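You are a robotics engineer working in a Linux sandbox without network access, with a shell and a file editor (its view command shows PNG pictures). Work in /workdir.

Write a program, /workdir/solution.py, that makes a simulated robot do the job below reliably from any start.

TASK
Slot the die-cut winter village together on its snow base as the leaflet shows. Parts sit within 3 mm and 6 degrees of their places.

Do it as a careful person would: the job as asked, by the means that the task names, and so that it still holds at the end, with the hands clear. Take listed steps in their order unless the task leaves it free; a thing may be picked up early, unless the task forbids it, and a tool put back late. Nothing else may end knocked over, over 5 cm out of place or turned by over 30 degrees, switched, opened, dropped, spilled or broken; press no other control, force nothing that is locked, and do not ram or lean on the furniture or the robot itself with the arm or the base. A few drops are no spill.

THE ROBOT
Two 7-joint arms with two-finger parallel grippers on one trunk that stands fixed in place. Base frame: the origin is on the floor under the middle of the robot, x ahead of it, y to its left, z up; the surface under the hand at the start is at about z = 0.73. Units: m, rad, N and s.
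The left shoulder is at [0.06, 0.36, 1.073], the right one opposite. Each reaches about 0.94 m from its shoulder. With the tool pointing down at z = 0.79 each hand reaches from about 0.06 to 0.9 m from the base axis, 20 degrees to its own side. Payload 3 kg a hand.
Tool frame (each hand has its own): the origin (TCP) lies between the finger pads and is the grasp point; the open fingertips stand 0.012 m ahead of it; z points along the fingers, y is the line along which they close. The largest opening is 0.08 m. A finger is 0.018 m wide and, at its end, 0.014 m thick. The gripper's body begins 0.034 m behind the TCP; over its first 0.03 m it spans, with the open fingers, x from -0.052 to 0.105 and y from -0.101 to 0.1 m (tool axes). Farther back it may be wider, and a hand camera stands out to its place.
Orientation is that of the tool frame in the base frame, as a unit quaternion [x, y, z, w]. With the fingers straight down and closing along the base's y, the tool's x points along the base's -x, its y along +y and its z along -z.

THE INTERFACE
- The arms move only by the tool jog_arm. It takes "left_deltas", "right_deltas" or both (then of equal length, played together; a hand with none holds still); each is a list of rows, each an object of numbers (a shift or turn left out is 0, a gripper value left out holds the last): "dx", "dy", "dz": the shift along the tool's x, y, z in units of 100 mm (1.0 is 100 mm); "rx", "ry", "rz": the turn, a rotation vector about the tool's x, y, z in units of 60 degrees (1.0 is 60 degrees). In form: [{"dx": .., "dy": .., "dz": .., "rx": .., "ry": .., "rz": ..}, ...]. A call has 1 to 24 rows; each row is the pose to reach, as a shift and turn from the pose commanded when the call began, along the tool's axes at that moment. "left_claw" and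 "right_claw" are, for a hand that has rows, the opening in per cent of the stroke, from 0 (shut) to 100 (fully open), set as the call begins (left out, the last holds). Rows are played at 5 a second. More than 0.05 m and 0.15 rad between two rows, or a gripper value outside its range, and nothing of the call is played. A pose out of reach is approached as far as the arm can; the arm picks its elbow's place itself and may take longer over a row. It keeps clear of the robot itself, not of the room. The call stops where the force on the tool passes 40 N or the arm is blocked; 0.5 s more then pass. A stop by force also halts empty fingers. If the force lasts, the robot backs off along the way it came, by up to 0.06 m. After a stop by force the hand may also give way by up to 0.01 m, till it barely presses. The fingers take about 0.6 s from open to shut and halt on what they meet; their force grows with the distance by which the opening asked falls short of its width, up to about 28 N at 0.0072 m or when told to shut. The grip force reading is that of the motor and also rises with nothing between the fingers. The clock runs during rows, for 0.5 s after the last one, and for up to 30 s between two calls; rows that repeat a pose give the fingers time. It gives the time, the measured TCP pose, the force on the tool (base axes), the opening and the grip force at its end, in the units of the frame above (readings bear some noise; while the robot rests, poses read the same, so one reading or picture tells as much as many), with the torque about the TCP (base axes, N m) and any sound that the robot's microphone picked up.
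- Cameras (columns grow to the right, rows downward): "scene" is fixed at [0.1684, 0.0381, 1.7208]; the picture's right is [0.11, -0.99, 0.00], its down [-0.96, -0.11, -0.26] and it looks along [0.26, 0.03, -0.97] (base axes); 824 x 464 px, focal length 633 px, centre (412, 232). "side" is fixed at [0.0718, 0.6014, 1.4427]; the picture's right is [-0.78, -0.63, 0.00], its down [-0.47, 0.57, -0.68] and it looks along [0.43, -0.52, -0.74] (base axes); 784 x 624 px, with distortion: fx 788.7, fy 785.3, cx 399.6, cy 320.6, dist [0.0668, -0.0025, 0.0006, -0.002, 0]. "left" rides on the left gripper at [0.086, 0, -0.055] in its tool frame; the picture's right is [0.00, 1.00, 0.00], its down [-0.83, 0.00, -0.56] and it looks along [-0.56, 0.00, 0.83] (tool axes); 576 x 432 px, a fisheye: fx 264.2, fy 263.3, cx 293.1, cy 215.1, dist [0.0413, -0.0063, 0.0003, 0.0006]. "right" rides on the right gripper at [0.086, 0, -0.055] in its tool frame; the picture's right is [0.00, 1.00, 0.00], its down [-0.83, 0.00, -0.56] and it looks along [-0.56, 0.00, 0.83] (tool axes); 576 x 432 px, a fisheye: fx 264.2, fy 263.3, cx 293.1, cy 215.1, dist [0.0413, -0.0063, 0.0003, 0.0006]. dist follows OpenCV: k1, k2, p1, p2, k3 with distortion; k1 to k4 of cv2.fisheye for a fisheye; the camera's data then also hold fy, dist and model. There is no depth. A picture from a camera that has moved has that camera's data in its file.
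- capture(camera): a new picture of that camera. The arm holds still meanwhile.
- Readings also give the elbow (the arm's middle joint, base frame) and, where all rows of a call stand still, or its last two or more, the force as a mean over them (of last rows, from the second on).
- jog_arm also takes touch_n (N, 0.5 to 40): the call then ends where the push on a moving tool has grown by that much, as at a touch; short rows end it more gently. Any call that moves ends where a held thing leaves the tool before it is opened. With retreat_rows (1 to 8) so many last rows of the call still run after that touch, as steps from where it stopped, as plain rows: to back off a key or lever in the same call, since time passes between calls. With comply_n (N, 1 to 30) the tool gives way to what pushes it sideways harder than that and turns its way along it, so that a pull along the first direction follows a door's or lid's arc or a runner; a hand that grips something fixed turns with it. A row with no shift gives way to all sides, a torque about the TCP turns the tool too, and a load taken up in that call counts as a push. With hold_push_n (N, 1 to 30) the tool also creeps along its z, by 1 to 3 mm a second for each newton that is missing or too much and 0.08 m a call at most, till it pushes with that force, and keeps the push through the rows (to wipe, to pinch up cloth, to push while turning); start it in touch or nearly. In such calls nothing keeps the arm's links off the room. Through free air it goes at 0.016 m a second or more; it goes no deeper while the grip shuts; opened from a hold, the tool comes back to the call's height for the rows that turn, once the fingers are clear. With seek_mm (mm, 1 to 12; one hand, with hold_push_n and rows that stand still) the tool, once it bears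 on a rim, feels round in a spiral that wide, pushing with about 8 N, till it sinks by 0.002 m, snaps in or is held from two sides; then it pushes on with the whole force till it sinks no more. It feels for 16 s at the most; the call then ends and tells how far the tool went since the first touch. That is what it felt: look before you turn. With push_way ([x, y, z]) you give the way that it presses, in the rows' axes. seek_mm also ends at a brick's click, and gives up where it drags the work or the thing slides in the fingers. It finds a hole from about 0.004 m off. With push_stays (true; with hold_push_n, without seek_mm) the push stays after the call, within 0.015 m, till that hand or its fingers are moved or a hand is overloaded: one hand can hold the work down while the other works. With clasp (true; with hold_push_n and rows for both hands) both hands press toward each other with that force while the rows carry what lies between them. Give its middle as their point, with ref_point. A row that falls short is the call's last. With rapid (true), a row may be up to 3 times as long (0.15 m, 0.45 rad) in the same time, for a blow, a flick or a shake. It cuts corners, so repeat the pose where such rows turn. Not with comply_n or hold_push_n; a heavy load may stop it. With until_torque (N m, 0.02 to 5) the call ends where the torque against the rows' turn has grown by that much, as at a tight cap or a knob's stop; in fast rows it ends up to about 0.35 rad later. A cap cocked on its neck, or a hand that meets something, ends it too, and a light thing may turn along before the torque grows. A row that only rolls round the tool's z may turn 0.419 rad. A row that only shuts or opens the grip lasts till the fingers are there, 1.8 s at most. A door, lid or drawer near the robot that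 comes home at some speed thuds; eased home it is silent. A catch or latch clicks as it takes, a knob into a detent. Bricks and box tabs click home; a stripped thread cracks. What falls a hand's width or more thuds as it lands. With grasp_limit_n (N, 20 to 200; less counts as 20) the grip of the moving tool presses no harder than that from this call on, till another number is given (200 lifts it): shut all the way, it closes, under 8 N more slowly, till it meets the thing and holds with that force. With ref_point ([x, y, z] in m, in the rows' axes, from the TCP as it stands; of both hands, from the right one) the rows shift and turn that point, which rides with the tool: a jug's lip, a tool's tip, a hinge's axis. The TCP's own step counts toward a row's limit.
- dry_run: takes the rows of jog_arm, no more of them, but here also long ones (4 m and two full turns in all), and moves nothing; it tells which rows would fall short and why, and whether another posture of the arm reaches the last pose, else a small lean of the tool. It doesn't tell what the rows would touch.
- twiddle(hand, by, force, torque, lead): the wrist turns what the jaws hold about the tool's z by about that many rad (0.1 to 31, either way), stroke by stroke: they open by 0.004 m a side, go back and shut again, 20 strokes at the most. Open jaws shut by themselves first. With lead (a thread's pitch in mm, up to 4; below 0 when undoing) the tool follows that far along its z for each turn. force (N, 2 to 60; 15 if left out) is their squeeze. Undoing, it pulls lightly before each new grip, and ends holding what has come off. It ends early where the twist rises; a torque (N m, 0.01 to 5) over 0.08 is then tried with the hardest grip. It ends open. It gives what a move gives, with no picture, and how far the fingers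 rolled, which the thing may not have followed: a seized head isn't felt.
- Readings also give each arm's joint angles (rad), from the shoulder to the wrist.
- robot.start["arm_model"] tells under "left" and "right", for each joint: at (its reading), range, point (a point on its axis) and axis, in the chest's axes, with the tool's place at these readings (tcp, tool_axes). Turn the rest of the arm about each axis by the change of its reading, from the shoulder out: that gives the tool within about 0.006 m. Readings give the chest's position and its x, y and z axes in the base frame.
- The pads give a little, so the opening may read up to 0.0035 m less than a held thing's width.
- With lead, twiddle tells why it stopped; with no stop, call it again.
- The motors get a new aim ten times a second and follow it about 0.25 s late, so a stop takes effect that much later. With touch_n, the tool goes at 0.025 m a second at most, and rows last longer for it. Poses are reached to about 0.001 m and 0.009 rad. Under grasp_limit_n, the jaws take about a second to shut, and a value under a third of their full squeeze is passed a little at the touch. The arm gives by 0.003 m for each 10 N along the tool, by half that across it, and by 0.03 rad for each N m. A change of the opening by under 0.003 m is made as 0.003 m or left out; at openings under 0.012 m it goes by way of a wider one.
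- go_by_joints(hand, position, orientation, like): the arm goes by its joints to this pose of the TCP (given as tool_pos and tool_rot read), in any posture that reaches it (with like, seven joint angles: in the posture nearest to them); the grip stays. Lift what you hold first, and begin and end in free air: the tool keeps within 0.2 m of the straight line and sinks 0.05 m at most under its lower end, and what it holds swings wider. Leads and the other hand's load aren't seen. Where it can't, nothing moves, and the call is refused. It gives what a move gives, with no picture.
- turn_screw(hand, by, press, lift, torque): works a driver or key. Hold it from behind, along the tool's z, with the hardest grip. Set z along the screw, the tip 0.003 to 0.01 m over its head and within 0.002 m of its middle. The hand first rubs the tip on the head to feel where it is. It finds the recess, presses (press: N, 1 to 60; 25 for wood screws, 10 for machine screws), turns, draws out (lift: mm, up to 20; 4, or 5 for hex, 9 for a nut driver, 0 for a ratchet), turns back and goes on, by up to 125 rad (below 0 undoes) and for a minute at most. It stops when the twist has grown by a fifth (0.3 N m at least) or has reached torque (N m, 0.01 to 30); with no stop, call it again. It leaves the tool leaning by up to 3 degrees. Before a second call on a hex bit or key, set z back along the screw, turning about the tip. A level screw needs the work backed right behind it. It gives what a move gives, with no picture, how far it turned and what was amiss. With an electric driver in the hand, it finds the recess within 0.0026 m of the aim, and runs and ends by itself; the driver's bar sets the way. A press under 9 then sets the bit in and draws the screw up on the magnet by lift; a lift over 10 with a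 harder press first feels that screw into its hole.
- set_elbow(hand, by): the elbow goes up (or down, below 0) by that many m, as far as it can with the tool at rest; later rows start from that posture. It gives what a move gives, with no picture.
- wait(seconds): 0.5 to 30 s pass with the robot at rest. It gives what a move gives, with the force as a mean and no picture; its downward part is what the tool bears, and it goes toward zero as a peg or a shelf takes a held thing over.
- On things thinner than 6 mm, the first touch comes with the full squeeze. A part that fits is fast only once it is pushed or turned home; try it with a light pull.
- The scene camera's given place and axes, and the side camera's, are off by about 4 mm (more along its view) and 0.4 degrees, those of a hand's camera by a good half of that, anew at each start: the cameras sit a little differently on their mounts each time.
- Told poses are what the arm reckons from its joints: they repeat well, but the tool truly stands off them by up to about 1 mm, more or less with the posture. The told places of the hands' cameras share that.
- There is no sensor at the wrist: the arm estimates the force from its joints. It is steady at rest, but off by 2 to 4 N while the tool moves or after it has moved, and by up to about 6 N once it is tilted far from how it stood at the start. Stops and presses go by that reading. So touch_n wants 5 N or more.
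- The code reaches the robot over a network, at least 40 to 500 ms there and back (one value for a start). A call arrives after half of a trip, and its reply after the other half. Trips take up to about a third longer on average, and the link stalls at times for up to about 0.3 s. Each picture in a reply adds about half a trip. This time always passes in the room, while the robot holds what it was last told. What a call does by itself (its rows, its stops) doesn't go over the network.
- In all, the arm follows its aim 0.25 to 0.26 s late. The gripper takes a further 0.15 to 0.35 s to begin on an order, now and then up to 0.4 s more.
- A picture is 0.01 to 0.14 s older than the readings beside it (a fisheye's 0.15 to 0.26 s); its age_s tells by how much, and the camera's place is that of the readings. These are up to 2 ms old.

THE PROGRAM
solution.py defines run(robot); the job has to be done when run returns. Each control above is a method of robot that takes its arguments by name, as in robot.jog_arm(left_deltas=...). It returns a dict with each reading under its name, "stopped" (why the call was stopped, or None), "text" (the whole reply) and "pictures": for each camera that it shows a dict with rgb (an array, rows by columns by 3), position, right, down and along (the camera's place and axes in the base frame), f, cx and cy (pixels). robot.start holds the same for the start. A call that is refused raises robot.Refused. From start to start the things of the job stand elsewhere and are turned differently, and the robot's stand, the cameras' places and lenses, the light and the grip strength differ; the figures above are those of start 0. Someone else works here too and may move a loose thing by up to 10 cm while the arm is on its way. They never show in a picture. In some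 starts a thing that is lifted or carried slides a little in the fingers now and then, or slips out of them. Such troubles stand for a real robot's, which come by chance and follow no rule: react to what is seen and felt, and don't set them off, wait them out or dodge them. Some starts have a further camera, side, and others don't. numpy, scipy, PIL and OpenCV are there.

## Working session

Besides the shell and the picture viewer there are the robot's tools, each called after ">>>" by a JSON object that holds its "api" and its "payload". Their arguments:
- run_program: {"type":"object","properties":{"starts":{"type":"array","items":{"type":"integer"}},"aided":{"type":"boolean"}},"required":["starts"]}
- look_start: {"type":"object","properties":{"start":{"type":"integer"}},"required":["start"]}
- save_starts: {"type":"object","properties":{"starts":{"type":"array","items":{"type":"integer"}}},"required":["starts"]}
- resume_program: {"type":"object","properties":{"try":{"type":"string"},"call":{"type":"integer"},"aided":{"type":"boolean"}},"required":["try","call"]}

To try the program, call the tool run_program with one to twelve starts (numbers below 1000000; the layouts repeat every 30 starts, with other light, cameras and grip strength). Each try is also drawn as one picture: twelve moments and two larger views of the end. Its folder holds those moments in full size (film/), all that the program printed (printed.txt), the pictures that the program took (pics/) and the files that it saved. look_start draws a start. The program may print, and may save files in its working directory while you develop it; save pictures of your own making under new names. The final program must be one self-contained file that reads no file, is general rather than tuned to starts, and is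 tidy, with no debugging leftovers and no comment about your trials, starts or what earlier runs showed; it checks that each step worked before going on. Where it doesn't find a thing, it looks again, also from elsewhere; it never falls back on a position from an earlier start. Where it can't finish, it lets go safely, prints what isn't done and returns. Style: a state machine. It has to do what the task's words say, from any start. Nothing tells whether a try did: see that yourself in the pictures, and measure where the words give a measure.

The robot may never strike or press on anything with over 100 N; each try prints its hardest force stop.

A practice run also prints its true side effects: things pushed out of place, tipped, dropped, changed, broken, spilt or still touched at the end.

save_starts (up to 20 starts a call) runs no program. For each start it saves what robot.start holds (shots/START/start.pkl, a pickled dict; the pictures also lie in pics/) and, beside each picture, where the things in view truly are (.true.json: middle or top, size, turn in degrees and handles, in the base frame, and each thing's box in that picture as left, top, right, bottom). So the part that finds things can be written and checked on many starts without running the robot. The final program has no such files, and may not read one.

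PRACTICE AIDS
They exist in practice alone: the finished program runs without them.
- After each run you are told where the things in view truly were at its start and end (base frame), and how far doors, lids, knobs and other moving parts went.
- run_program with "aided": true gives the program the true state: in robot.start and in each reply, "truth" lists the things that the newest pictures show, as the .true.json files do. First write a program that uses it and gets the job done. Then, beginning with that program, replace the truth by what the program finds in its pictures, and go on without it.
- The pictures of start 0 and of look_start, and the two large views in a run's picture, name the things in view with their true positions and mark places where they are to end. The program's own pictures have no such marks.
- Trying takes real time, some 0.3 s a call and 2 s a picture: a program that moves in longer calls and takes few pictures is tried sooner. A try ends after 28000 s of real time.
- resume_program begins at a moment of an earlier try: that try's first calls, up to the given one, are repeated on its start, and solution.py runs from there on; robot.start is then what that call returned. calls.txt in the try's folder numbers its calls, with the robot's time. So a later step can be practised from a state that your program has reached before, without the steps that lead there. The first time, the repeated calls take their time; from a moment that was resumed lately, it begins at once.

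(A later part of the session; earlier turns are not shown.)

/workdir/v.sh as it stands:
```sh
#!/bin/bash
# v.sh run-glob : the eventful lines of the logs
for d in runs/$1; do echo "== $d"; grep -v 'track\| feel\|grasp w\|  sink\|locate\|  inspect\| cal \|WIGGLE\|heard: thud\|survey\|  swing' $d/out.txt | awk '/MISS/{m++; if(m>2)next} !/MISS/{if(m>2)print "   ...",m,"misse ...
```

>>> {"api": "run_program", "payload": {"starts": [49,59,48,53], "aided": true}}

```text
start 49: the program ran to its end; ended at 1434 s after 659 calls; force stops 0; side effects: none; picture: runs/025_start49/film.png
truly, at the start (base frame, m): night sky backdrop middle [0.71, 0.267, 0.798], turned -90.0 degrees; red cottage side middle [0.5, 0.31, 0.768], turned -90.0 degrees; red cottage gable middle [0.57, 0.224, 0.78], turned -90.0 degrees; red cottage side middle [0.5, -0.322, 0.768], turned -90.0 degrees; red cottage gable middle [0.71, -0.3, 0.78], turned -90.0 degrees; blue cottage side middle [0.5, 0.224, 0.768], turned -90.0 degrees; blue cottage gable middle [0.64, 0.31, 0.78], turned -90.0 degrees; blue cottage side middle [0.5, -0.192, 0.768], turned -90.0 degrees; blue cottage gable middle [0.57, -0.214, 0.78], turned -90.0 degrees; green forked fir half middle [0.57, 0.31, 0.78], turned -90.0 degrees; teal starred fir half middle [0.64, 0.224, 0.786], turned -90.0 degrees; green forked fir half middle [0.64, -0.214, 0.78], turned -90.0 degrees; teal starred fir half middle [0.71, -0.214, 0.786], turned -90.0 degrees; green forked fir half middle [0.57, -0.3, 0.78], turned -90.0 degrees; teal starred fir half middle [0.64, -0.3, 0.786], turned -90.0 degrees; board snowman middle [0.5, -0.257, 0.776], turned -90.0 degrees
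truly, at the end (base frame, m): night sky backdrop middle [0.688, 0.005, 0.8], turned -90.0 degrees; red cottage side middle [0.638, 0.075, 0.77], turned 0.0 degrees; red cottage gable middle [0.661, 0.053, 0.782], turned -90.0 degrees; red cottage side middle [0.638, 0.03, 0.77], turned -180.0 degrees; red cottage gable middle [0.616, 0.053, 0.782], turned -90.0 degrees; blue cottage side middle [0.638, -0.021, 0.77], turned 0.0 degrees; blue cottage gable middle [0.616, -0.043, 0.782], turned 90.0 degrees; blue cottage side middle [0.638, -0.066, 0.77], turned 180.0 degrees; blue cottage gable middle [0.661, -0.043, 0.782], turned -90.0 degrees; green forked fir half middle [0.661, 0.117, 0.782], turned -90.0 degrees; teal starred fir half middle [0.661, 0.116, 0.797], turned 0.0 degrees; green forked fir half middle [0.661, -0.107, 0.782], turned 90.0 degrees; teal starred fir half middle [0.661, -0.108, 0.797], turned 180.0 degrees; green forked fir half middle [0.601, 0.113, 0.782], turned -90.0 degrees; teal starred fir half middle [0.601, 0.113, 0.797], turned 180.0 degrees; board snowman middle [0.596, -0.101, 0.778], turned -90.0 degrees

start 59: the program ran to its end; ended at 1106 s after 563 calls; force stops 0; side effects: none; picture: runs/025_start59/film.png
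truly, at the start (base frame, m): night sky backdrop middle [0.71, 0.317, 0.798], turned -90.0 degrees; red cottage side middle [0.5, 0.36, 0.768], turned -90.0 degrees; red cottage gable middle [0.57, 0.274, 0.78], turned -90.0 degrees; red cottage side middle [0.5, -0.272, 0.768], turned -90.0 degrees; red cottage gable middle [0.71, -0.25, 0.78], turned -90.0 degrees; blue cottage side middle [0.5, 0.274, 0.768], turned -90.0 degrees; blue cottage gable middle [0.64, 0.36, 0.78], turned -90.0 degrees; blue cottage side middle [0.5, -0.142, 0.768], turned -90.0 degrees; blue cottage gable middle [0.57, -0.164, 0.78], turned -90.0 degrees; green forked fir half middle [0.57, 0.36, 0.78], turned -90.0 degrees; teal starred fir half middle [0.64, 0.274, 0.786], turned -90.0 degrees; green forked fir half middle [0.64, -0.164, 0.78], turned -90.0 degrees; teal starred fir half middle [0.71, -0.164, 0.786], turned -90.0 degrees; green forked fir half middle [0.57, -0.25, 0.78], turned -90.0 degrees; teal starred fir half middle [0.64, -0.25, 0.786], turned -90.0 degrees; board snowman middle [0.5, -0.207, 0.776], turned -90.0 degrees
truly, at the end (base frame, m): night sky backdrop middle [0.688, 0.055, 0.8], turned -90.0 degrees; red cottage side middle [0.638, 0.126, 0.77], turned 0.0 degrees; red cottage gable middle [0.661, 0.103, 0.782], turned -90.0 degrees; red cottage side middle [0.639, 0.081, 0.77], turned 180.0 degrees; red cottage gable middle [0.616, 0.103, 0.782], turned -90.0 degrees; blue cottage side middle [0.639, 0.03, 0.77], turned 0.0 degrees; blue cottage gable middle [0.616, 0.007, 0.782], turned -90.0 degrees; blue cottage side middle [0.639, -0.015, 0.77], turned 0.0 degrees; blue cottage gable middle [0.661, 0.007, 0.782], turned -90.0 degrees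; green forked fir half middle [0.661, 0.167, 0.782], turned -90.0 degrees; teal starred fir half middle [0.661, 0.167, 0.797], turned 0.0 degrees; green forked fir half middle [0.66, -0.057, 0.782], turned -90.0 degrees; teal starred fir half middle [0.66, -0.057, 0.797], turned -180.0 degrees; green forked fir half middle [0.6, 0.163, 0.782], turned -90.0 degrees; teal starred fir half middle [0.6, 0.163, 0.797], turned 180.0 degrees; board snowman middle [0.596, -0.051, 0.778], turned -90.0 degrees

start 48: the program ran to its end; ended at 1296 s after 565 calls; force stops 0; side effects: none; picture: runs/025_start48/film.png
truly, at the start (base frame, m): night sky backdrop middle [0.56, 0.217, 0.798], turned -90.0 degrees; red cottage side middle [0.35, 0.26, 0.768], turned -90.0 degrees; red cottage gable middle [0.42, 0.174, 0.78], turned -90.0 degrees; red cottage side middle [0.35, -0.372, 0.768], turned -90.0 degrees; red cottage gable middle [0.56, -0.35, 0.78], turned -90.0 degrees; blue cottage side middle [0.35, 0.174, 0.768], turned -90.0 degrees; blue cottage gable middle [0.49, 0.26, 0.78], turned -90.0 degrees; blue cottage side middle [0.35, -0.242, 0.768], turned -90.0 degrees; blue cottage gable middle [0.42, -0.264, 0.78], turned -90.0 degrees; green forked fir half middle [0.42, 0.26, 0.78], turned -90.0 degrees; teal starred fir half middle [0.49, 0.174, 0.786], turned -90.0 degrees; green forked fir half middle [0.49, -0.264, 0.78], turned -90.0 degrees; teal starred fir half middle [0.56, -0.264, 0.786], turned -90.0 degrees; green forked fir half middle [0.42, -0.35, 0.78], turned -90.0 degrees; teal starred fir half middle [0.49, -0.35, 0.786], turned -90.0 degrees; board snowman middle [0.35, -0.307, 0.776], turned -90.0 degrees
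truly, at the end (base frame, m): night sky backdrop middle [0.538, -0.045, 0.8], turned -90.0 degrees; red cottage side middle [0.489, 0.025, 0.77], turned 0.0 degrees; red cottage gable middle [0.512, 0.002, 0.782], turned -90.0 degrees; red cottage side middle [0.49, -0.02, 0.77], turned 180.0 degrees; red cottage gable middle [0.467, 0.003, 0.782], turned -90.0 degrees; blue cottage side middle [0.489, -0.071, 0.77], turned 0.0 degrees; blue cottage gable middle [0.467, -0.094, 0.782], turned -90.0 degrees; blue cottage side middle [0.489, -0.116, 0.77], turned 180.0 degrees; blue cottage gable middle [0.511, -0.094, 0.782], turned -90.0 degrees; green forked fir half middle [0.511, 0.066, 0.782], turned -90.0 degrees; teal starred fir half middle [0.511, 0.066, 0.797], turned 0.0 degrees; green forked fir half middle [0.511, -0.158, 0.782], turned -90.0 degrees; teal starred fir half middle [0.511, -0.158, 0.797], turned 180.0 degrees; green forked fir half middle [0.452, 0.063, 0.782], turned -90.0 degrees; teal starred fir half middle [0.452, 0.063, 0.797], turned 0.0 degrees; board snowman middle [0.447, -0.152, 0.778], turned -90.0 degrees

start 53: the program ran to its end; ended at 1874 s after 759 calls; force stops 2, the hardest at 40 N; side effects: none; picture: runs/025_start53/film.png
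truly, at the start (base frame, m): night sky backdrop middle [0.61, 0.367, 0.798], turned -90.0 degrees; red cottage side middle [0.4, 0.41, 0.768], turned -90.0 degrees; red cottage gable middle [0.47, 0.324, 0.78], turned -90.0 degrees; red cottage side middle [0.4, -0.222, 0.768], turned -90.0 degrees; red cottage gable middle [0.61, -0.2, 0.78], turned -90.0 degrees; blue cottage side middle [0.4, 0.324, 0.768], turned -90.0 degrees; blue cottage gable middle [0.54, 0.41, 0.78], turned -90.0 degrees; blue cottage side middle [0.4, -0.092, 0.768], turned -90.0 degrees; blue cottage gable middle [0.47, -0.114, 0.78], turned -90.0 degrees; green forked fir half middle [0.47, 0.41, 0.78], turned -90.0 degrees; teal starred fir half middle [0.54, 0.324, 0.786], turned -90.0 degrees; green forked fir half middle [0.54, -0.114, 0.78], turned -90.0 degrees; teal starred fir half middle [0.61, -0.114, 0.786], turned -90.0 degrees; green forked fir half middle [0.47, -0.2, 0.78], turned -90.0 degrees; teal starred fir half middle [0.54, -0.2, 0.786], turned -90.0 degrees; board snowman middle [0.4, -0.157, 0.776], turned -90.0 degrees
truly, at the end (base frame, m): night sky backdrop middle [0.588, 0.105, 0.8], turned 90.0 degrees; red cottage side middle [0.539, 0.175, 0.77], turned 0.0 degrees; red cottage gable middle [0.561, 0.153, 0.782], turned -89.0 degrees; red cottage side middle [0.539, 0.13, 0.77], turned -180.0 degrees; red cottage gable middle [0.516, 0.153, 0.782], turned -90.0 degrees; blue cottage side middle [0.539, 0.079, 0.77], turned 0.0 degrees; blue cottage gable middle [0.516, 0.057, 0.782], turned -90.0 degrees; blue cottage side middle [0.539, 0.034, 0.77], turned 180.0 degrees; blue cottage gable middle [0.561, 0.057, 0.782], turned -90.0 degrees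; green forked fir half middle [0.56, 0.217, 0.782], turned -90.0 degrees; teal starred fir half middle [0.561, 0.217, 0.797], turned 0.0 degrees; green forked fir half middle [0.561, -0.007, 0.782], turned -90.0 degrees; teal starred fir half middle [0.56, -0.007, 0.797], turned -180.0 degrees; green forked fir half middle [0.5, 0.213, 0.782], turned -90.0 degrees; teal starred fir half middle [0.5, 0.213, 0.797], turned -180.0 degrees; board snowman middle [0.497, -0.001, 0.778], turned -90.0 degrees
```

```bash
cd /workdir && ./v.sh '025_*' 150 80 | grep -v 'measure\|  take\|no longer held\|sight\|drops\|cpu' | sed 's/ hold \[.*\] lean/ lean/'
```

```text
== runs/025_start48
[225 p40 446s] DROP 8 red gable at (-18.5, 48) [0.467, 0.001, 0.908]
[237 p44 479s] PLAN red gable at (-18.5, 48) left span 3.0 lean 29 gap CARRY 
[393 p67 776s] DROP 15 starred fir half at (26, 112) [0.502, 0.115, 0.909]
[408 p72 854s] PLAN starred fir half at (26, 112) left span 3.0 lean 1 gap CARRY 
[460 p78 966s] DROP 17 starred fir half at (-34, 108) [0.468, -0.115, 0.929]
[471 p82 1005s] PLAN starred fir half at (-34, 108) right span 9.8 lean 36 gap PUT_DOWN 
[476 p82 1031s] PICK_UP: the piece is not between the fingers
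[492 p87 1083s] PLAN starred fir half at (-34, 108) right span 26.0 lean 13 gap PUT_DOWN 
[507 p87 1139s] PUT_DOWN starred fir half at (-34, 108)
[522 p92 1194s] PLAN starred fir half at (-34, 108) left span 44.0 lean 0 gap 20.0 
== runs/025_start49
[185 p34 344s]   MISS [-0.9, -0.3, 5.7]
[188 p34 348s]   MISS [0.7, 0.8, 14.0]
[208 p36 380s] DROP 7 blue gable at (26.5, -48) [0.661, -0.044, 0.93]
[219 p40 420s] PLAN blue gable at (26.5, -48) right span 64.5 lean 0 gap PUT_DOWN 
[234 p40 468s] PUT_DOWN blue gable at (26.5, -48)
[249 p45 511s] PLAN blue gable at (26.5, -48) left span 48.0 lean 0 gap 15.0 
[315 p53 639s] DROP 9 blue gable at (-18.5, -48) [0.624, 0.074, 0.906]
[326 p57 680s] PLAN blue gable at (-18.5, -48) left span 48.0 lean 0 gap 6.6 
[438 p73 890s] DROP 13 forked fir half at (26, -112) [0.659, -0.108, 0.865]
[450 p77 932s] PLAN forked fir half at (26, -112) right span 64.5 lean 18 gap PUT_DOWN 
[465 p77 978s] PUT_DOWN forked fir half at (26, -112)
[480 p82 1023s] PLAN forked fir half at (26, -112) left span 44.0 lean 12 gap 9.5 
[503 p87 1102s] PLAN forked fir half at (26, -112) left span 44.0 lean 24 gap 2.9 
[525 p92 1184s] PLAN forked fir half at (26, -112) left span 35.0 lean 0 gap 13.0 
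[651 p111 1421s] ADJUST backdrop at (53, 0)
== runs/025_start53
[73 p20 188s] PLAN backdrop at (53, 0) left span 3.0 lean 0 gap CARRY 
[106 p23 275s] DROP 1 snowman at (-38, -106) [0.497, -0.0, 0.866]
[118 p27 317s] PLAN snowman at (-38, -106) left span 24.6 lean 6 gap 4.0 
[143 p32 405s] PLAN snowman at (-38, -106) right span 26.0 lean 16 gap PUT_DOWN 
[158 p32 452s] PUT_DOWN snowman at (-38, -106)
[173 p37 504s] PLAN snowman at (-38, -106) left span 26.0 lean 4 gap 11.0 
[178 p37 524s] STOP stopped in row 1 (left hand): the force on the tool passed its limit at 40 N (the readings are from after the stop); the commanded
[178 p37 524s] PICK_UP: the piece is not between the fingers
[194 p42 569s] PLAN snowman at (-38, -106) left span 26.0 lean 5 gap 11.0 
[199 p42 593s] PICK_UP: the piece is not between the fingers
[215 p47 643s] PLAN snowman at (-38, -106) left span 3.0 lean 4 gap 2.1 
[219 p47 665s] PICK_UP: the fingers met something on their way to the piece
[235 p52 716s] PLAN snowman at (-38, -106) left span 26.0 lean 0 gap 11.0 
[284 p57 827s] DROP 2 red side at (4, 70.5) [0.49, 0.25, 0.864]
[296 p61 865s] PLAN red side at (4, 70.5) left span 40.5 lean 13 gap PUT_DOWN 
[311 p61 915s] PUT_DOWN red side at (4, 70.5)
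[325 p66 958s] PLAN red side at (4, 70.5) left span 41.0 lean 0 gap 7.0 
[373 p72 1065s]   MISS [1.6, 0.1, 15.2]
[415 p78 1149s]   MISS [1.0, -0.2, 12.5]
[435 p80 1186s] DROP 6 red gable at (26.5, 48) [0.561, 0.152, 0.929]
[446 p84 1218s] PLAN red gable at (26.5, 48) left span 64.5 lean 0 gap PUT_DOWN 
[457 p84 1258s] STOP stopped in row 6 (left hand): the force on the tool passed its limit at 40 N (the readings are from after the stop); the commande
[461 p84 1266s] PUT_DOWN red gable at (26.5, 48)
[475 p89 1301s] PLAN red gable at (26.5, 48) right span 48.0 lean 0 gap 15.0 
[544 p98 1458s]   MISS [0.8, 0.4, 8.1]
[547 p98 1464s]   MISS [0.0, -0.5, 8.1]
[751 p131 1860s] ADJUST backdrop at (53, 0)
== runs/025_start59
[144 p28 279s] DROP 4 blue side at (4, -70.5) [0.549, -0.098, 0.859]
[156 p32 319s] PLAN blue side at (4, -70.5) right span 41.0 lean 17 gap 6.0 
[161 p32 343s] PICK_UP: the piece is not between the fingers
[177 p37 387s] PLAN blue side at (4, -70.5) right span 41.0 lean 17 gap 7.0 
[261 p48 552s] DROP 7 blue gable at (26.5, -48) [0.634, -0.043, 0.931]
[272 p52 576s] PLAN blue gable at (26.5, -48) left span 48.0 lean 37 gap 2.5 
[281 p52 604s] REFUSED go_by_joints it found no way there; nothing moved
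[389 p68 798s] DROP 11 roof at (4, -48) [0.527, 0.016, 0.881]
[405 p73 816s] PLAN roof at (4, -48) left span 3.0 lean 1 gap CARRY 
[555 p96 1093s] ADJUST backdrop at (53, 0)
```

```bash
cd /workdir && ls && wc -l src/*.py && cat build.sh && cat v.sh && cat lg.py
```

```text
an_slip.py
build.sh
bundle.py
cal007.pkl
calfit.py
core.py
exp_head.py
fit_004_start0.pkl
fit_004_start3.pkl
lg.py
lib.py
off.py
pics
rep.py
roofs.pkl
runs
shots
solution.py
src
src_016
src_022
src_023
src_025
start0
t_cal.py
t_col.py
t_fall.py
t_ik.py
t_parts.py
t_plan.py
t_post.py
t_r2.py
t_r3.py
t_r4.py
t_reach.py
t_roof.py
t_roof0.py
t_roof1.py
t_roof2.py
t_roof3.py
t_roofs30.py
t_scene.py
t_surv.py
t_sweep.py
t_tex.py
t_track.py
t_wall.py
t_why.py
tex.pkl
util_montage.py
v
v.sh
x_post.py
x_seek.py
x_star.py
   95 src/a_head.py
  153 src/b_kit.py
   67 src/c_picture.py
  118 src/d_base.py
  138 src/e_pieces.py
   93 src/f_roofs.py
  175 src/g_fallen.py
  193 src/h_arm.py
  132 src/i_grips.py
  637 src/j_job.py
   98 src/z_dev.py
 1899 total
#!/bin/bash
cd /workdir; cat src/[a-y]_*.py > core.py
if [ "$1" = final ]; then cp core.py solution.py; else cat core.py src/z_dev.py > solution.py; fi
#!/bin/bash
# v.sh run-glob : the eventful lines of the logs
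for d in runs/$1; do echo "== $d"; grep -v 'track\| feel\|grasp w\|  sink\|locate\|  inspect\| cal \|WIGGLE\|heard: thud\|survey\|  swing' $d/out.txt | awk '/MISS/{m++; if(m>2)next} !/MISS/{if(m>2)print "   ...",m,"misses"; m=0} {print}' | cut -c1-${2:-170} | head -${3:-45}; done
"""python lg.py run from to : the calls' readings"""
import sys,pickle,numpy as np
L=pickle.load(open(f'runs/{sys.argv[1]}/log.pkl','rb'));a,b=map(int,sys.argv[2:4]);h=sys.argv[4] if len(sys.argv)>4 else None
for n,name,kw,o in L:
    if a<=n<=b and name!='capture':
        for s in ([h] if h else ['left','right']):
            print(n,name[:4],s[0],{k[-8:]:(round(v,1) if isinstance(v,float) else v) for k,v in kw.items() if k not in('position','orientation','like','hand')},round(o['t'],1),o[s+'_tool_pos'],'F',o[s+'_wrist_force'],'w',o[s+'_width'],(o['stopped'] or '')[:70])
```

```bash
cd /workdir && cat src/j_job.py
```

```text
# ---------------------------------------------------------------- the job

BASE_HEIGHT = 0.757     # first guess only: it is measured by touch
ATTEMPTS = 15           # for each place
CALIBRATION = ((-0.03, 0.07, 0), (0.02, 0, 0), (0, 0, 90), (-0.03, 0, 170), (-0.03, 0.06, 90))
SURVEY = (((-0.1, 0.35, 0.26), (0.07, 0.34, 0.22)), ((-0.13, 0.12, 0.24),),
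          ((-0.17, 0.41, 0.24), (0.0, 0.3, 0.2), (-0.04, 0.22, 0.22)))
LEVELS = (-5, 28)       # on which a fallen piece may lie: the mat, a rack or the base, and the cottages' walls
AREAS = grid((-0.14, 0.04), (-0.1, 0.1, -0.3, 0.3), [0])
LOOKOUTS = ((-0.07, 0.1, 0.24), (0.08, 0.09, 0.23), (0, 0.19, 0.22), (-0.13, 0.04, 0.21), (0, -0.02, 0.22))
CLOSE_UPS = ((-0.07, 0.03, 0.175), (0, 0.1, 0.175), (0.07, 0.03, 0.175))
NUDGES = ((0, 0), (1.2, 0), (-1.2, 0), (0, 2), (0, -2), (2.2, 0), (-2.2, 0), (1, 2), (-1, -2), (-1, 2), (1, -2),
          (0, 1), (0, -1), (0, 3.5), (0, -3.5))


class State(Enum):
    FIND_BASE = auto()
    CALIBRATE = auto()
    SURVEY = auto()
    CHOOSE = auto()
    LOCATE = auto()
    GRASP = auto()
    CARRY = auto()
    INSERT = auto()
    RELEASE = auto()
    CHECK = auto()
    ADJUST = auto()
    REVIEW = auto()
    BACK_OFF = auto()
    PUT_DOWN = auto()
    SEARCH = auto()
    PICK_UP = auto()
    HAND_OVER = auto()
    FINISH = auto()


@dataclass(eq=False)
class Piece:
    """A piece that has been seen, with its pose in the base's frame."""
    kind: Kind
    pose: Pose
    score: float = 1.0


class Job:
    """The state machine: each state is a method that returns the next state."""

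    def __init__(self, robot):
        self.robot = robot
        self.left, self.right = Arm(robot, 'left'), Arm(robot, 'right')
        self.arm = self.right           # the working arm
        self.pieces = []                # seen beside the base
        self.racks = []                 # where boards have been seen standing
        self.done = []                  # places that are filled
        self.unreviewed = [place for place in PLACES if place.kind in (BACKDROP, ROOF)][::-1]
        self.tries = Counter()
        self.place = self.piece = None  # being worked on
        self.grip = None                # on the piece that the working hand holds
        self.taking = None              # the grip in which the other hand is to take it over
        self.lost = []                  # points, in the base's frame, near which to search for that piece
        self.failed = []                # tool poses that did not get hold of it

    def run(self):
        state = State.FIND_BASE
        while state is not State.FINISH:
            try:
                state = getattr(self, state.name.lower())()
            except Trouble as trouble:
                print(f'{state.name}: {trouble}')
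                self.tries[self.place] += 1
                state = State.BACK_OFF if self.tries[self.place] < ATTEMPTS + 3 else State.FINISH
        self.finish()

    # ---- moving about

    def other(self, arm):
        return self.left if arm is self.right else self.right

    def use(self, arm):
        """Makes one arm the working one, with the other parked."""
        self.other(arm).park()
        self.arm = arm
        return arm

    def handier(self, point, may_cross=True):
        """The arm on a point's side or, where the point lies too close under that shoulder, the other one."""
        near, far = (self.left, self.right) if point[1] > 0 else (self.right, self.left)
        point = near.base(point)
        return far if may_cross and near.distance(point) < 0.33 and far.distance(point) < 0.78 else near

    def travel(self, goal):
        """Takes the empty working hand over everything to a pose, in a fresh posture."""
        self.arm.go_over(goal)
        self.arm.move(goal, opening=20)

    def lookout(self, point, offset):
        """A pose of the working hand that has its camera at an offset from a point, as far as the arm reaches."""
        arm = self.arm
        goal = eye_pose(arm.base(point + np.multiply(offset, (1, arm.side, 1))), (0, arm.side))
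        excess = max(arm.distance(goal.p) - 0.72, 0)
        return goal.shifted([max(0.36 - goal.p[0], 0), 0, 0] + unit(arm.pivots[0] - goal.p) * (excess, excess, 0))

    # ---- looking

    def standing(self, without=None):
        """Kind and pose of all that is known to stand on the base or beside it, as the working arm sees it."""
        things = [thing for thing in self.done + self.pieces if thing is not without]
        return [(thing.kind, self.arm.base @ thing.pose) for thing in things]

    def obstacles(self, without=None):
        return self.arm.boxes() + [bounds(kind, pose) for kind, pose in self.standing(without)]

    def occupied(self):
        """Points all over the base's rim and what is known to stand on or beside it, in the base's frame."""
        things = [thing.pose(cloud(thing.kind, 3) * MM) for thing in self.done + self.pieces]
        return np.concatenate([base_edges(PLACES)[:, 0], *things])

    def visible_edges(self, picture, base, boxes):
        edges = base_edges(self.done)
        points = base(edges[:, 0])
        return edges[picture.shows(picture.project(points)) & ~hidden(points, picture.pose.p, boxes)]

    def track_base(self, picture, boxes):
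        """Refines the working arm's estimate of the base, if the picture shows enough edges that run each way."""
        edges = self.visible_edges(picture, self.arm.base, boxes)
        if len(edges) > 50:
            base, (match,) = fit_edges([(picture, edges)], self.arm.base, LEVEL, (4, 2), self.arm.bleed)
            each_way = np.count_nonzero(match.edges[:, 1, :2], axis=0)
            if each_way.sum() > 0.5 * len(edges) and each_way.min() > 14:
                self.arm.base = base

    def follow_mat(self):
        """Looks whether the mat has been shoved, with the base and the racks on it, and tells both arms if so."""
        arm = self.arm
        self.travel(self.lookout(np.zeros(3), (-0.08, 0.03, 0.23)))
        picture, steps = arm.look(), np.linspace(-0.024, 0.024, 7)
        views = [(picture, self.visible_edges(picture, arm.base, self.obstacles()))]
        fits = [fit_edges(views, arm.base.shifted(by), LEVEL, (8, 4, 2), arm.bleed) for by in grid(steps, steps, [0])]
        base, (match,) = max(fits, key=lambda fit: len(fit[1][0].edges))
        if len(match.edges) > 0.55 * len(views[0][1]) and np.linalg.norm(base.p - arm.base.p) > 2 * MM:
            shove = base @ arm.base.inverse()
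            self.left.base, self.right.base = shove @ self.left.base, shove @ self.right.base

    def note_pieces(self, picture):
        """Adds what a picture shows to the pieces, keeping the best sighting at a spot and the best of a kind."""
        base, boxes = self.arm.base, self.arm.boxes()
        seen = [(score, kind, pose) for score, kind, pose in search_roofs(picture, base)
                if score > 0.67 and np.linalg.norm(pose.p - picture.pose.p) < 0.38]
        for _, kind, pose in search_racks(picture, base, BOARDS):
            score, pose, share = fit_piece([(picture, boxes)], kind, pose, (3, 4), kind.sunk)
            if score > 0.64 and share > 0.6:
                seen.append((score, kind, pose))
        for score, kind, pose in seen:
            pose = base.inverse() @ pose
            rivals = [piece for piece in self.pieces if np.linalg.norm((piece.pose.p - pose.p)[:2]) < 0.035]
            if not on_base(pose.p) and all(score > piece.score for piece in rivals):
                self.pieces = [piece for piece in self.pieces if piece not in rivals] + [Piece(kind, pose, score)]
        for kind, count in Counter(place.kind for place in PLACES).items():
            alike = sorted((piece for piece in self.pieces if piece.kind is kind), key=lambda piece: -piece.score)
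            self.pieces = [piece for piece in self.pieces if piece not in alike[count:]]

    def missing(self):
        """The kinds of which fewer pieces have been found than places are open."""
        wanted = [place.kind for place in PLACES if place not in self.done]
        found = [piece.kind for piece in self.pieces]
        return {kind for kind in wanted if wanted.count(kind) > found.count(kind)}

    def inspect(self):
        """Looks at the place: (how well its piece is recognised there, the piece's pose in the frame of its seat)."""
        arm, place = self.arm, self.place
        seat = self.seat(arm)
        away = arm.base.R @ ([0, arm.side * 0.085, 0] if place.crosswise else [-0.085, 0, 0])
        eye = seat([0, 0.05, 0]) + away * (place.kind is not ROOF)
        goal = eye_pose(eye, seat.R[:, 1]).at_height(arm.base.p[2] + 0.125)
        arm.move(arm.aim.at_height(max(goal.p[2], arm.aim.p[2])), goal)
        picture = arm.look()
        self.track_base(picture, self.obstacles())
        seat = self.seat(arm)
        if place.kind is ROOF:
            score, seen = fit_roof([picture], seat, seated=True)
        else:
            free = (1, 4) if place.kind is BACKDROP else (0, 1, 4, 5)
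            score, seen, _ = max((fit_piece([(picture, self.obstacles(place))], place.kind, seat.raised(lift * MM), free)
                                  for lift in np.arange(0, place.guided, 5)), key=first)
        return score, seat.inverse() @ seen

    def sight(self, views, spot):
        """The likeliest sighting of the lost piece near a point: (score, pose)."""
        base, kind = self.arm.base, self.place.kind
        grounds = [base @ Pose(spot + UP * level * MM) for level in LEVELS]
        if kind is ROOF:
            found = search_fallen_roof([picture for picture, _ in views], grounds[0], 130, base(self.occupied()))
        else:
            eye = views[-1][0].pose.p
            others = [pose(kind.middle) - eye for other, pose in self.standing() if other is kind]
            found = [(score, pose) for ground in grounds for score, pose in search_fallen(*views[-1], kind, ground)
                     if all(angle(pose(kind.middle) - eye, other) > 2.5 for other in others)]
        return max(found, key=first, default=(0, None))

    def measure(self, guess):
        """Measures the fallen piece from three sides: (score, pose)."""
        arm, kind = self.arm, self.place.kind
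        spot = arm.base.inverse()(guess(kind.middle)) * (1, 1, 0)
        views = []
        for offset in CLOSE_UPS:
            arm.move(self.lookout(spot, offset))
            views.append((arm.look(), self.obstacles()))
        if kind is ROOF:
            return max(self.sight(views, spot), refine(views, kind, [guess]), key=first)
        lowest = guess(cloud(kind) * MM)[:, 2].min() - arm.base.p[2]
        return fit_fallen(views, kind, arm.base @ Pose(spot + UP * max(lowest, LEVELS[0] * MM)), guess)

    # ---- handling

    def seat(self, arm):
        """The place's pose as an arm sees it, its y axis toward the side on which that hand's camera rides there."""
        way = [-1, 0, 0] if self.place.crosswise else [0, self.place.camera_side(arm.side), 0]
        return arm.base @ facing(self.place.pose, way)

    def usual_grip(self, arm):
        """The grip with which an arm slots the piece in."""
        place = self.place
        lean = place.lean * np.sign(place.y * place.camera_side(arm.side))
        hold = Pose([0, place.aside * MM, place.grip * MM], turn('x', -lean) @ turn('z', -90) @ DOWN)
        return Grip(hold, merit=15, usual=True)

    def expect_held(self):
        if not self.arm.holds(self.grip.span):
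            raise Trouble(f'the {self.place.kind.name} is no longer held')

    def lift(self):
        self.arm.play(self.arm.path([self.arm.aim.raised(0.012)], pace=4 * MM))
        self.expect_held()

    def sink(self, goal):
        """Lowers the held piece by feel, wiggling a tab that catches in its slot; returns how high it stays, in mm."""
        arm, caught = self.arm, TAB_DEPTH + 0.3
        while True:
            arm.feel(goal.raised(-2.5 * MM))
            self.expect_held()
            height = (arm.pose.p[2] - goal.p[2]) / MM
            if not (self.place.kind.tabs and 2.5 < height < caught - 1.2):
                return height
            caught = height
            arm.wiggle(goal.raised((height - 2.5) * MM))

    def lower(self, nudges):
        """Lowers the held piece into its seat; where it lands beside its slot, tries again a little to each side.

        Tabs that meet the base too early show that the piece has slid in the fingers, and by how much.
        """
        arm, place, slid = self.arm, self.place, False
        waiting = list(nudges)
        while waiting:
            across, along = waiting.pop(0)
            goal = self.seat(arm) @ Pose([across * MM, along * MM, 0]) @ self.grip.hold
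            arm.move(goal.at_height(arm.aim.p[2]))
            height = self.sink(goal)
            if height < place.guided:
                return True
            arm.move(arm.aim.raised((TAB_DEPTH + 3) * MM), pace=6 * MM)
            if place.kind.tabs and height > TAB_DEPTH + 2 and not slid:
                self.grip.hold = self.grip.hold.raised((height - TAB_DEPTH) * MM)
                waiting, slid = list(nudges), True
        return False

    def let_go(self, opening):
        """Takes the load off, opens in two steps so that the piece can't tip, and draws the fingers off it."""
        arm, span = self.arm, self.grip.span
        self.grip = None
        arm.play([arm.aim.at_height(arm.pose.p[2])] * 2)
        arm.grip(span + LOOSE - BOARD)
        if opening > LOOSE:
            arm.grip(span + opening - BOARD)
        arm.move(arm.aim.raised(0.022), pace=6 * MM)

    def floor(self, piece):
        """Points round a fallen piece, so far under the tops of the mat, the racks and the base as a touch gives."""
        x, y, _ = piece.mean(0) / MM
        steps = np.arange(-135, 136, 3)
        floor = grid(x + steps, y + steps, [min(piece[:, 2].min() / MM, -MAT_DROP) - 5])
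        blocks = [(rack.pose.p[:2] / MM, (RACK / 2, max(rack.kind.half + 10, 43)), -RACK_DROP) for rack in self.racks]
        blocks += [(np.multiply(signs, np.divide(BASE_SIZE, 2) - 5), (13, 13), -RACK_DROP)
                   for signs in itertools.product((-1, 1), repeat=2)]
        for middle, half, top in (*blocks, ((0, 0), np.divide(BASE_SIZE, 2), 0)):
            floor[(np.abs(floor[:, :2] - middle) < half).all(1), 2] = top - 3
        return floor * MM

    def pick_up_options(self):
        """The grips on the fallen piece that at worst graze something else, each with an arm, the best first."""
        kind, pose, arms = self.piece.kind, self.piece.pose, (self.left, self.right)
        own, things = pose(cloud(kind) * MM), self.occupied()
        floor, things = self.floor(own), things[things[:, 2] > 0]
        grips = [(grip, [arm]) for arm in arms for grip in both_ways(self.usual_grip(arm))]
        rated = []
        for grip, able in grips + [(grip, arms) for grip in (*spare_grips(kind), *rough_grips(kind, pose))]:
            tool, shut = pose @ grip.hold, grip.span / 2 if grip.rough else grip.span
< truncated lines 300-326 >
...tate that follows).

        Best is the usual grip, next one from which the other hand can take the piece over. Failing both, any grip
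        will do to move the piece to where there is more room.
        """
        placers = [arm for arm in (self.left, self.right) if arm.reaches(self.seat(arm) @ self.usual_grip(arm).hold)]
        fallback = None
        for arm, grip in self.pick_up_options():
            onward = not grip.rough and (arm if grip.usual else self.other(arm)) in placers
            if onward and not grip.usual:
                onward = self.taking = self.take_over_grip(arm, grip)
            if (onward or not fallback) and arm.reaches(arm.base @ self.piece.pose @ grip.hold):
                if onward:
                    return arm, grip, State.CARRY if grip.usual else State.HAND_OVER
                fallback = arm, grip, State.PUT_DOWN
        if not fallback:
            raise Trouble(f'the fingers cannot get at the fallen {self.piece.kind.name}')
        return fallback

    # ---- states: getting ready

    def find_base(self):
        score, base = max((search_base(Picture(data), BASE_HEIGHT) for data in self.robot.start['pictures'].values()),
                          key=first)
        for arm in (self.left, self.right):
            if score < 0.6:
                arm.move(Pose([0.5, arm.side * 0.2, 1.1], DOWN))
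                score, base = search_base(arm.look(), BASE_HEIGHT)
        if score < 0.6:
            print('The snow base was not found.')
            return State.FINISH
        self.left.base = self.right.base = base
        return State.CALIBRATE

    def calibrate(self):
        """One hand at a time looks at the base with its wrist at several turns and feels its height."""
        arm = self.use(self.right if self.right.bleed is None else self.left)
        views = []
        for x, y, yaw in CALIBRATION:
            goal = arm.base @ Pose([x, y * arm.side, 0.125], turn('z', -arm.side * yaw) @ DOWN)
            if views:
                arm.move(goal)
            else:
                self.travel(goal)
            picture = arm.look()
            _, guess = search_base(picture, arm.base.p[2])
            edges = self.visible_edges(picture, guess, arm.boxes())
            base, (match,) = fit_edges([(picture, edges)], guess, ANY, (8, 4, 2, 2))
            if len(match.edges) < 0.5 * len(edges):
                raise Trouble('the base does not look as it should')
            views.append((picture, match))
        base = flat_pose(*base.p, base.yaw)
        spot = base @ Pose([-0.042, arm.side * 0.06, FINGERTIP], turn('z', -arm.side * 90) @ DOWN)
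        arm.move(spot.raised(0.018), opening=14)
        if not arm.feel(spot.raised(-0.017), pace=1.5 * MM):
            raise Trouble('the base was not felt')
        top = arm.pose.p[2] - FINGERTIP
        arm.move(spot.raised(0.1))
        arm.mount, base, arm.bleed = calibrate(views, base, top)
        arm.base = flat_pose(*base.p, base.yaw)
        return State.CALIBRATE if arm is self.right else State.SURVEY

    def survey(self):
        """Looks over the mat from one spot after another until a piece is known for every open place."""
        for spots in SURVEY:
            for arm in (self.arm, self.other(self.arm)):
                for x, y, z in spots:
                    if self.missing():
                        self.use(arm)
                        goal = eye_pose(arm.base([x, arm.side * y, z]), (0, arm.side))
                        self.travel(goal.shifted([max(0.4 - goal.p[0], 0), 0, 0]))
                        self.note_pieces(arm.look())
        self.racks += [piece for piece in self.pieces if piece.kind is not ROOF]
        return State.CHOOSE

    # ---- states: placing a piece

    def choose(self):
        """Takes up the next open place in the leaflet's order, with the nearest piece and the handier arm."""
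        self.place = next((place for place in PLACES if place not in self.done), None)
        if self.place is None:
            return State.REVIEW
        if self.tries[self.place] >= ATTEMPTS:
            return State.FINISH
        pieces = [piece for piece in self.pieces if piece.kind is self.place.kind]
        if not pieces and not self.lost:
            self.tries[self.place] += ATTEMPTS // 2
            self.lost = list(AREAS)
        if self.lost:
            return State.SEARCH
        self.piece = min(pieces, key=lambda piece: np.linalg.norm(piece.pose.p - self.place.pose.p))
        self.use(self.handier(self.piece.pose([0, 0, WRIST + 0.04]), may_cross=self.piece.kind is ROOF))
        return State.LOCATE

    def locate(self):
        """Measures the piece from close by, with the wrist turned as it will be for the grasp."""
        arm, piece = self.arm, self.piece
        pose = arm.base @ piece.pose
        if piece.kind is ROOF:
            way = np.array([-0.6, arm.side, 0])
            ridge = facing(pose, way).R[:, 1]
            self.travel(eye_pose(pose.raised(0.23).p + ridge * 0.04, ridge))
            picture = arm.look()
            score, _, pose = max(search_roofs(picture, arm.base, near=pose.p), key=first, default=(0, ROOF, pose))
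            if score > 0.55:
                pose = facing(pose, way)
                arm.move(pose @ self.usual_grip(arm).hold.raised(0.065))
                score, pose = fit_roof([arm.look(), picture], pose)
            found = score > 0.55
        else:
            pose = facing(pose, [0, arm.side, 0])
            toward_middle = arm.base.R[:, 0] * (0.08 if piece.pose.p[0] < -0.03 else -0.08)
            self.travel(eye_pose(pose([0, 0.05, 0.18]) + toward_middle, pose.R[:, 1]))
            score, pose, _ = fit_piece([(arm.look(), self.obstacles(piece))], piece.kind, pose, LEVEL, piece.kind.sunk)
            found = score > 0.68
        if not found:
            self.pieces.remove(piece)
            self.lost = [piece.pose.p]
            raise Trouble(f'the {piece.kind.name} is not where it was')
        piece.pose = arm.base.inverse() @ pose
        return State.GRASP

    def grasp(self):
        self.grip = self.arm.take(self.arm.base @ self.piece.pose, self.usual_grip(self.arm))
        self.pieces.remove(self.piece)
        self.lift()
        return State.CARRY

    def carry(self):
        """Lifts the held piece just over all that stands near its way and takes it over its place."""
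        arm, place, hold = self.arm, self.place, self.grip.hold
        goal = (self.seat(arm) @ hold).shifted(arm.base.R[:, 0] * place.detour * MM)
        if angle(arm.aim.R[:, 0], goal.R[:, 0]) > 130:
            arm.go_over(goal, loaded=True)
        points, way = arm.base(self.occupied()), np.linspace(arm.aim.p[:2], goal.p[:2], 60)
        near = np.linalg.norm(points[:, None, :2] - way, axis=2).min(1) < (place.kind.half + 16) * MM
        height = points[near, 2].max(initial=arm.base.p[2] + 0.025) + (14 + TAB_DEPTH) * MM + hold.p[2]
        arm.move(arm.aim.at_height(height), goal.at_height(height))
        self.expect_held()
        return State.INSERT

    def insert(self):
        """Measures the base once more from just over the place, and slots the piece in."""
        arm, place = self.arm, self.place
        detour = arm.base.R[:, 0] * place.detour * MM
        arm.move((self.seat(arm) @ self.grip.hold).shifted(detour).raised((place.entry + 11) * MM), pace=0.015)
        held = bounds(place.kind, (arm.pose @ self.grip.hold.inverse()).raised(-TAB_DEPTH * MM))
        self.track_base(arm.look(), self.obstacles() + [held])
        if place.detour and arm.feel((self.seat(arm) @ self.grip.hold).shifted(detour).raised(0.018), pace=3 * MM):
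            raise Trouble(f'the {place.kind.name} met something on its way down')
        if not self.lower([(across, along) for across, along in NUDGES if not (across and place.kind is STARRED)]):
            raise Trouble(f'the {place.kind.name} does not go in')
        return State.RELEASE

    def release(self):
        if self.place not in self.done:
            self.done.append(self.place)
        self.lost, self.failed = [], []
        self.let_go(self.place.opening)
        return State.CHECK

    def check(self):
        """Looks whether the piece sits as it should. The backdrop's lean counts once nothing can brush it any more."""
        place = self.place
        score, error = self.inspect()
        if score < 0.6:
            self.done.remove(place)
            self.lost = [place.pose.p]
            raise Trouble(f'the {place} is not there')
        free = (1, 0, 1) if place.kind.tabs else (1, 1, 1)
        off = np.linalg.norm((error(place.kind.middle) - place.kind.middle) * free) / MM
        turned = math.degrees(np.linalg.norm(rotvec(error.R)))
        strict = place.kind is ROOF or (place.kind is BACKDROP and len(self.done) == len(PLACES))
        if off < (1.8 if strict else 3.5) and turned < (3.5 if strict else 5.5):
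            return State.CHOOSE
        self.tries[place] += 2
        if self.tries[place] >= ATTEMPTS:
            print(f'The {place} still seems {off:.1f} mm and {turned:.1f} degrees off.')
            return State.CHOOSE
        self.piece = Piece(place.kind, self.arm.base.inverse() @ self.seat(self.arm) @ error)
        return State.ADJUST

    def adjust(self):
        """Takes a badly seated piece again: a roof is set anew, a board is stood upright and pressed home."""
        arm, place = self.arm, self.place
        pose, seat, grip = arm.base @ self.piece.pose, self.seat(arm), self.usual_grip(arm)
        if place.kind is ROOF:
            self.grip = arm.take(pose, grip)
            self.done.remove(place)
            self.lift()
            return State.CARRY
        grip.opening = 20 if place.kind is BACKDROP else place.opening
        self.grip = arm.take(seat.at_height(pose.p[2]), grip)
        self.sink(seat @ self.grip.hold)
        return State.RELEASE

    def review(self):
        """Checks once more the pieces that later work may have shifted."""
        if not self.unreviewed:
            return State.FINISH
        self.place = self.unreviewed.pop(0)
        return State.CHECK

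    # ---- states: after a mishap

    def back_off(self):
        """Frees the hand. A piece that it still holds is put down, and one that it has lost is searched for."""
        arm = self.arm
        if self.grip and self.place not in self.done:
            if arm.holds(self.grip.span):
                return State.PUT_DOWN
            self.lost = [arm.base.inverse()(arm.pose.p)]
        self.grip = None
        arm.grip(min(max(arm.width + 6, 12), STROKE))
        if arm.base is None:
            return State.FIND_BASE
        arm.rise_to(arm.base.p[2] + 0.13)
        return State.CALIBRATE if self.left.bleed is None else State.CHOOSE

    def put_down(self):
        """Sets the held piece down in front of the base, where and how there is most room to take it afresh."""
        arm, grip, points = self.arm, self.grip, self.occupied()

        def merit(tool):
            room = min(np.linalg.norm(points - tool.p, axis=1).min() / MM, 60)
            gap = min(clearance(tool, grip.span + 20, points), clearance(Pose(tool.p, DOWN), 60, points), 10)
            return room / 3 + 2 * gap + 6 * (tool @ grip.hold.inverse()).R[0, 2]

        spots = grid((-0.12, -0.15), np.linspace(-0.1, 0.1, 9), [0])
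        tools = sorted((Pose(spot, turn('z', yaw) @ DOWN) for spot in spots for yaw in (0, 90, -90)), key=merit)
        tool = next((tool for tool in tools[::-1] if arm.reaches(arm.base @ tool)), tools[-1])
        arm.go_over(arm.base @ tool, loaded=True)
        arm.move((arm.base @ tool).raised(0.12))
        arm.feel(arm.base @ tool, pace=4 * MM)
        self.lost = [tool.p]
        self.let_go(20)
        return State.CHOOSE

    def search(self):
        """Looks for the lost piece from one side after another, and measures it from close by."""
        kind, spot = self.place.kind, self.lost[0] * (1, 1, 0)
        arm = self.use(self.handier(spot))
        if self.failed:
            self.follow_mat()
        views = []
        for offset in LOOKOUTS:
            self.travel(self.lookout(spot, offset))
            views.append((arm.look(), self.obstacles()))
            score, pose = self.sight(views, spot)
            if score > 0.65:
                score, pose = self.measure(pose)
            if score > (0.8 if kind is BACKDROP else 0.72):
                self.piece = Piece(kind, at_rest(kind, arm.base.inverse() @ pose), score)
                self.lost = [self.piece.pose(kind.middle)]
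                return State.PICK_UP
        del self.lost[0]
        return State.CHOOSE

    def pick_up(self):
        """Takes the fallen piece in the best grip that there is room for."""
        arm, grip, onward = self.plan_pick_up()
        self.failed.append(self.piece.pose @ grip.hold)
        pose = self.use(arm).base @ self.piece.pose
        arm.go_over(pose @ grip.hold)
        self.grip = arm.take(pose, grip)
        self.lift()
        if onward is State.CARRY:
            self.grip = camera_ahead(self.grip)
            arm.go_over(self.seat(arm) @ self.grip.hold, loaded=True)
        return onward

    def hand_over(self):
        """One hand shows the piece to the other, which measures it there and takes it in the usual grip."""
        giver, taker, giving, kind = self.arm, self.other(self.arm), self.grip, self.place.kind
        shown = presentation(giver, giving, self.taking)
        apart = np.array([0, giver.side * 0.14, 0])
        looks = [shown @ look for look in hand_over_looks(giving, self.taking)]
        giver.go_over((shown @ giving.hold).shifted(apart), loaded=True)
        taker.swing(looks[0].shifted(-apart))
        try:
            giver.move(shown @ giving.hold)
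            self.expect_held()
            views = []
            for look in looks:
                taker.move(look, opening=20)
                views.append((taker.look(), taker.boxes() + giver.boxes()))
            guesses = [giver.pose @ pivoted(giving, by).inverse() for by in (0, -12, 12, -25, 25)]
            score, pose = refine(views, kind, guesses)
            if score < 0.6:
                raise Trouble(f'the {kind.name} is not seen in the {giver.name} hand')
            taker.move(pose @ self.taking.hold @ Pose([0, 0, -0.06]))
            self.grip = camera_ahead(taker.take(pose, self.taking))
        except Trouble:
            taker.withdraw(30)
            raise
        self.arm = taker
        giver.withdraw(giving.span + 9)
        self.expect_held()
        taker.go_over(self.seat(taker) @ self.grip.hold, loaded=True)
        return State.CARRY

    def finish(self):
        for arm in (self.arm, self.other(self.arm)):
            with suppress(Trouble):
                arm.park()
        for place in PLACES:
            if place not in self.done:
                print(f'Not done: {place}')


def run(robot):
    Job(robot).run()
```

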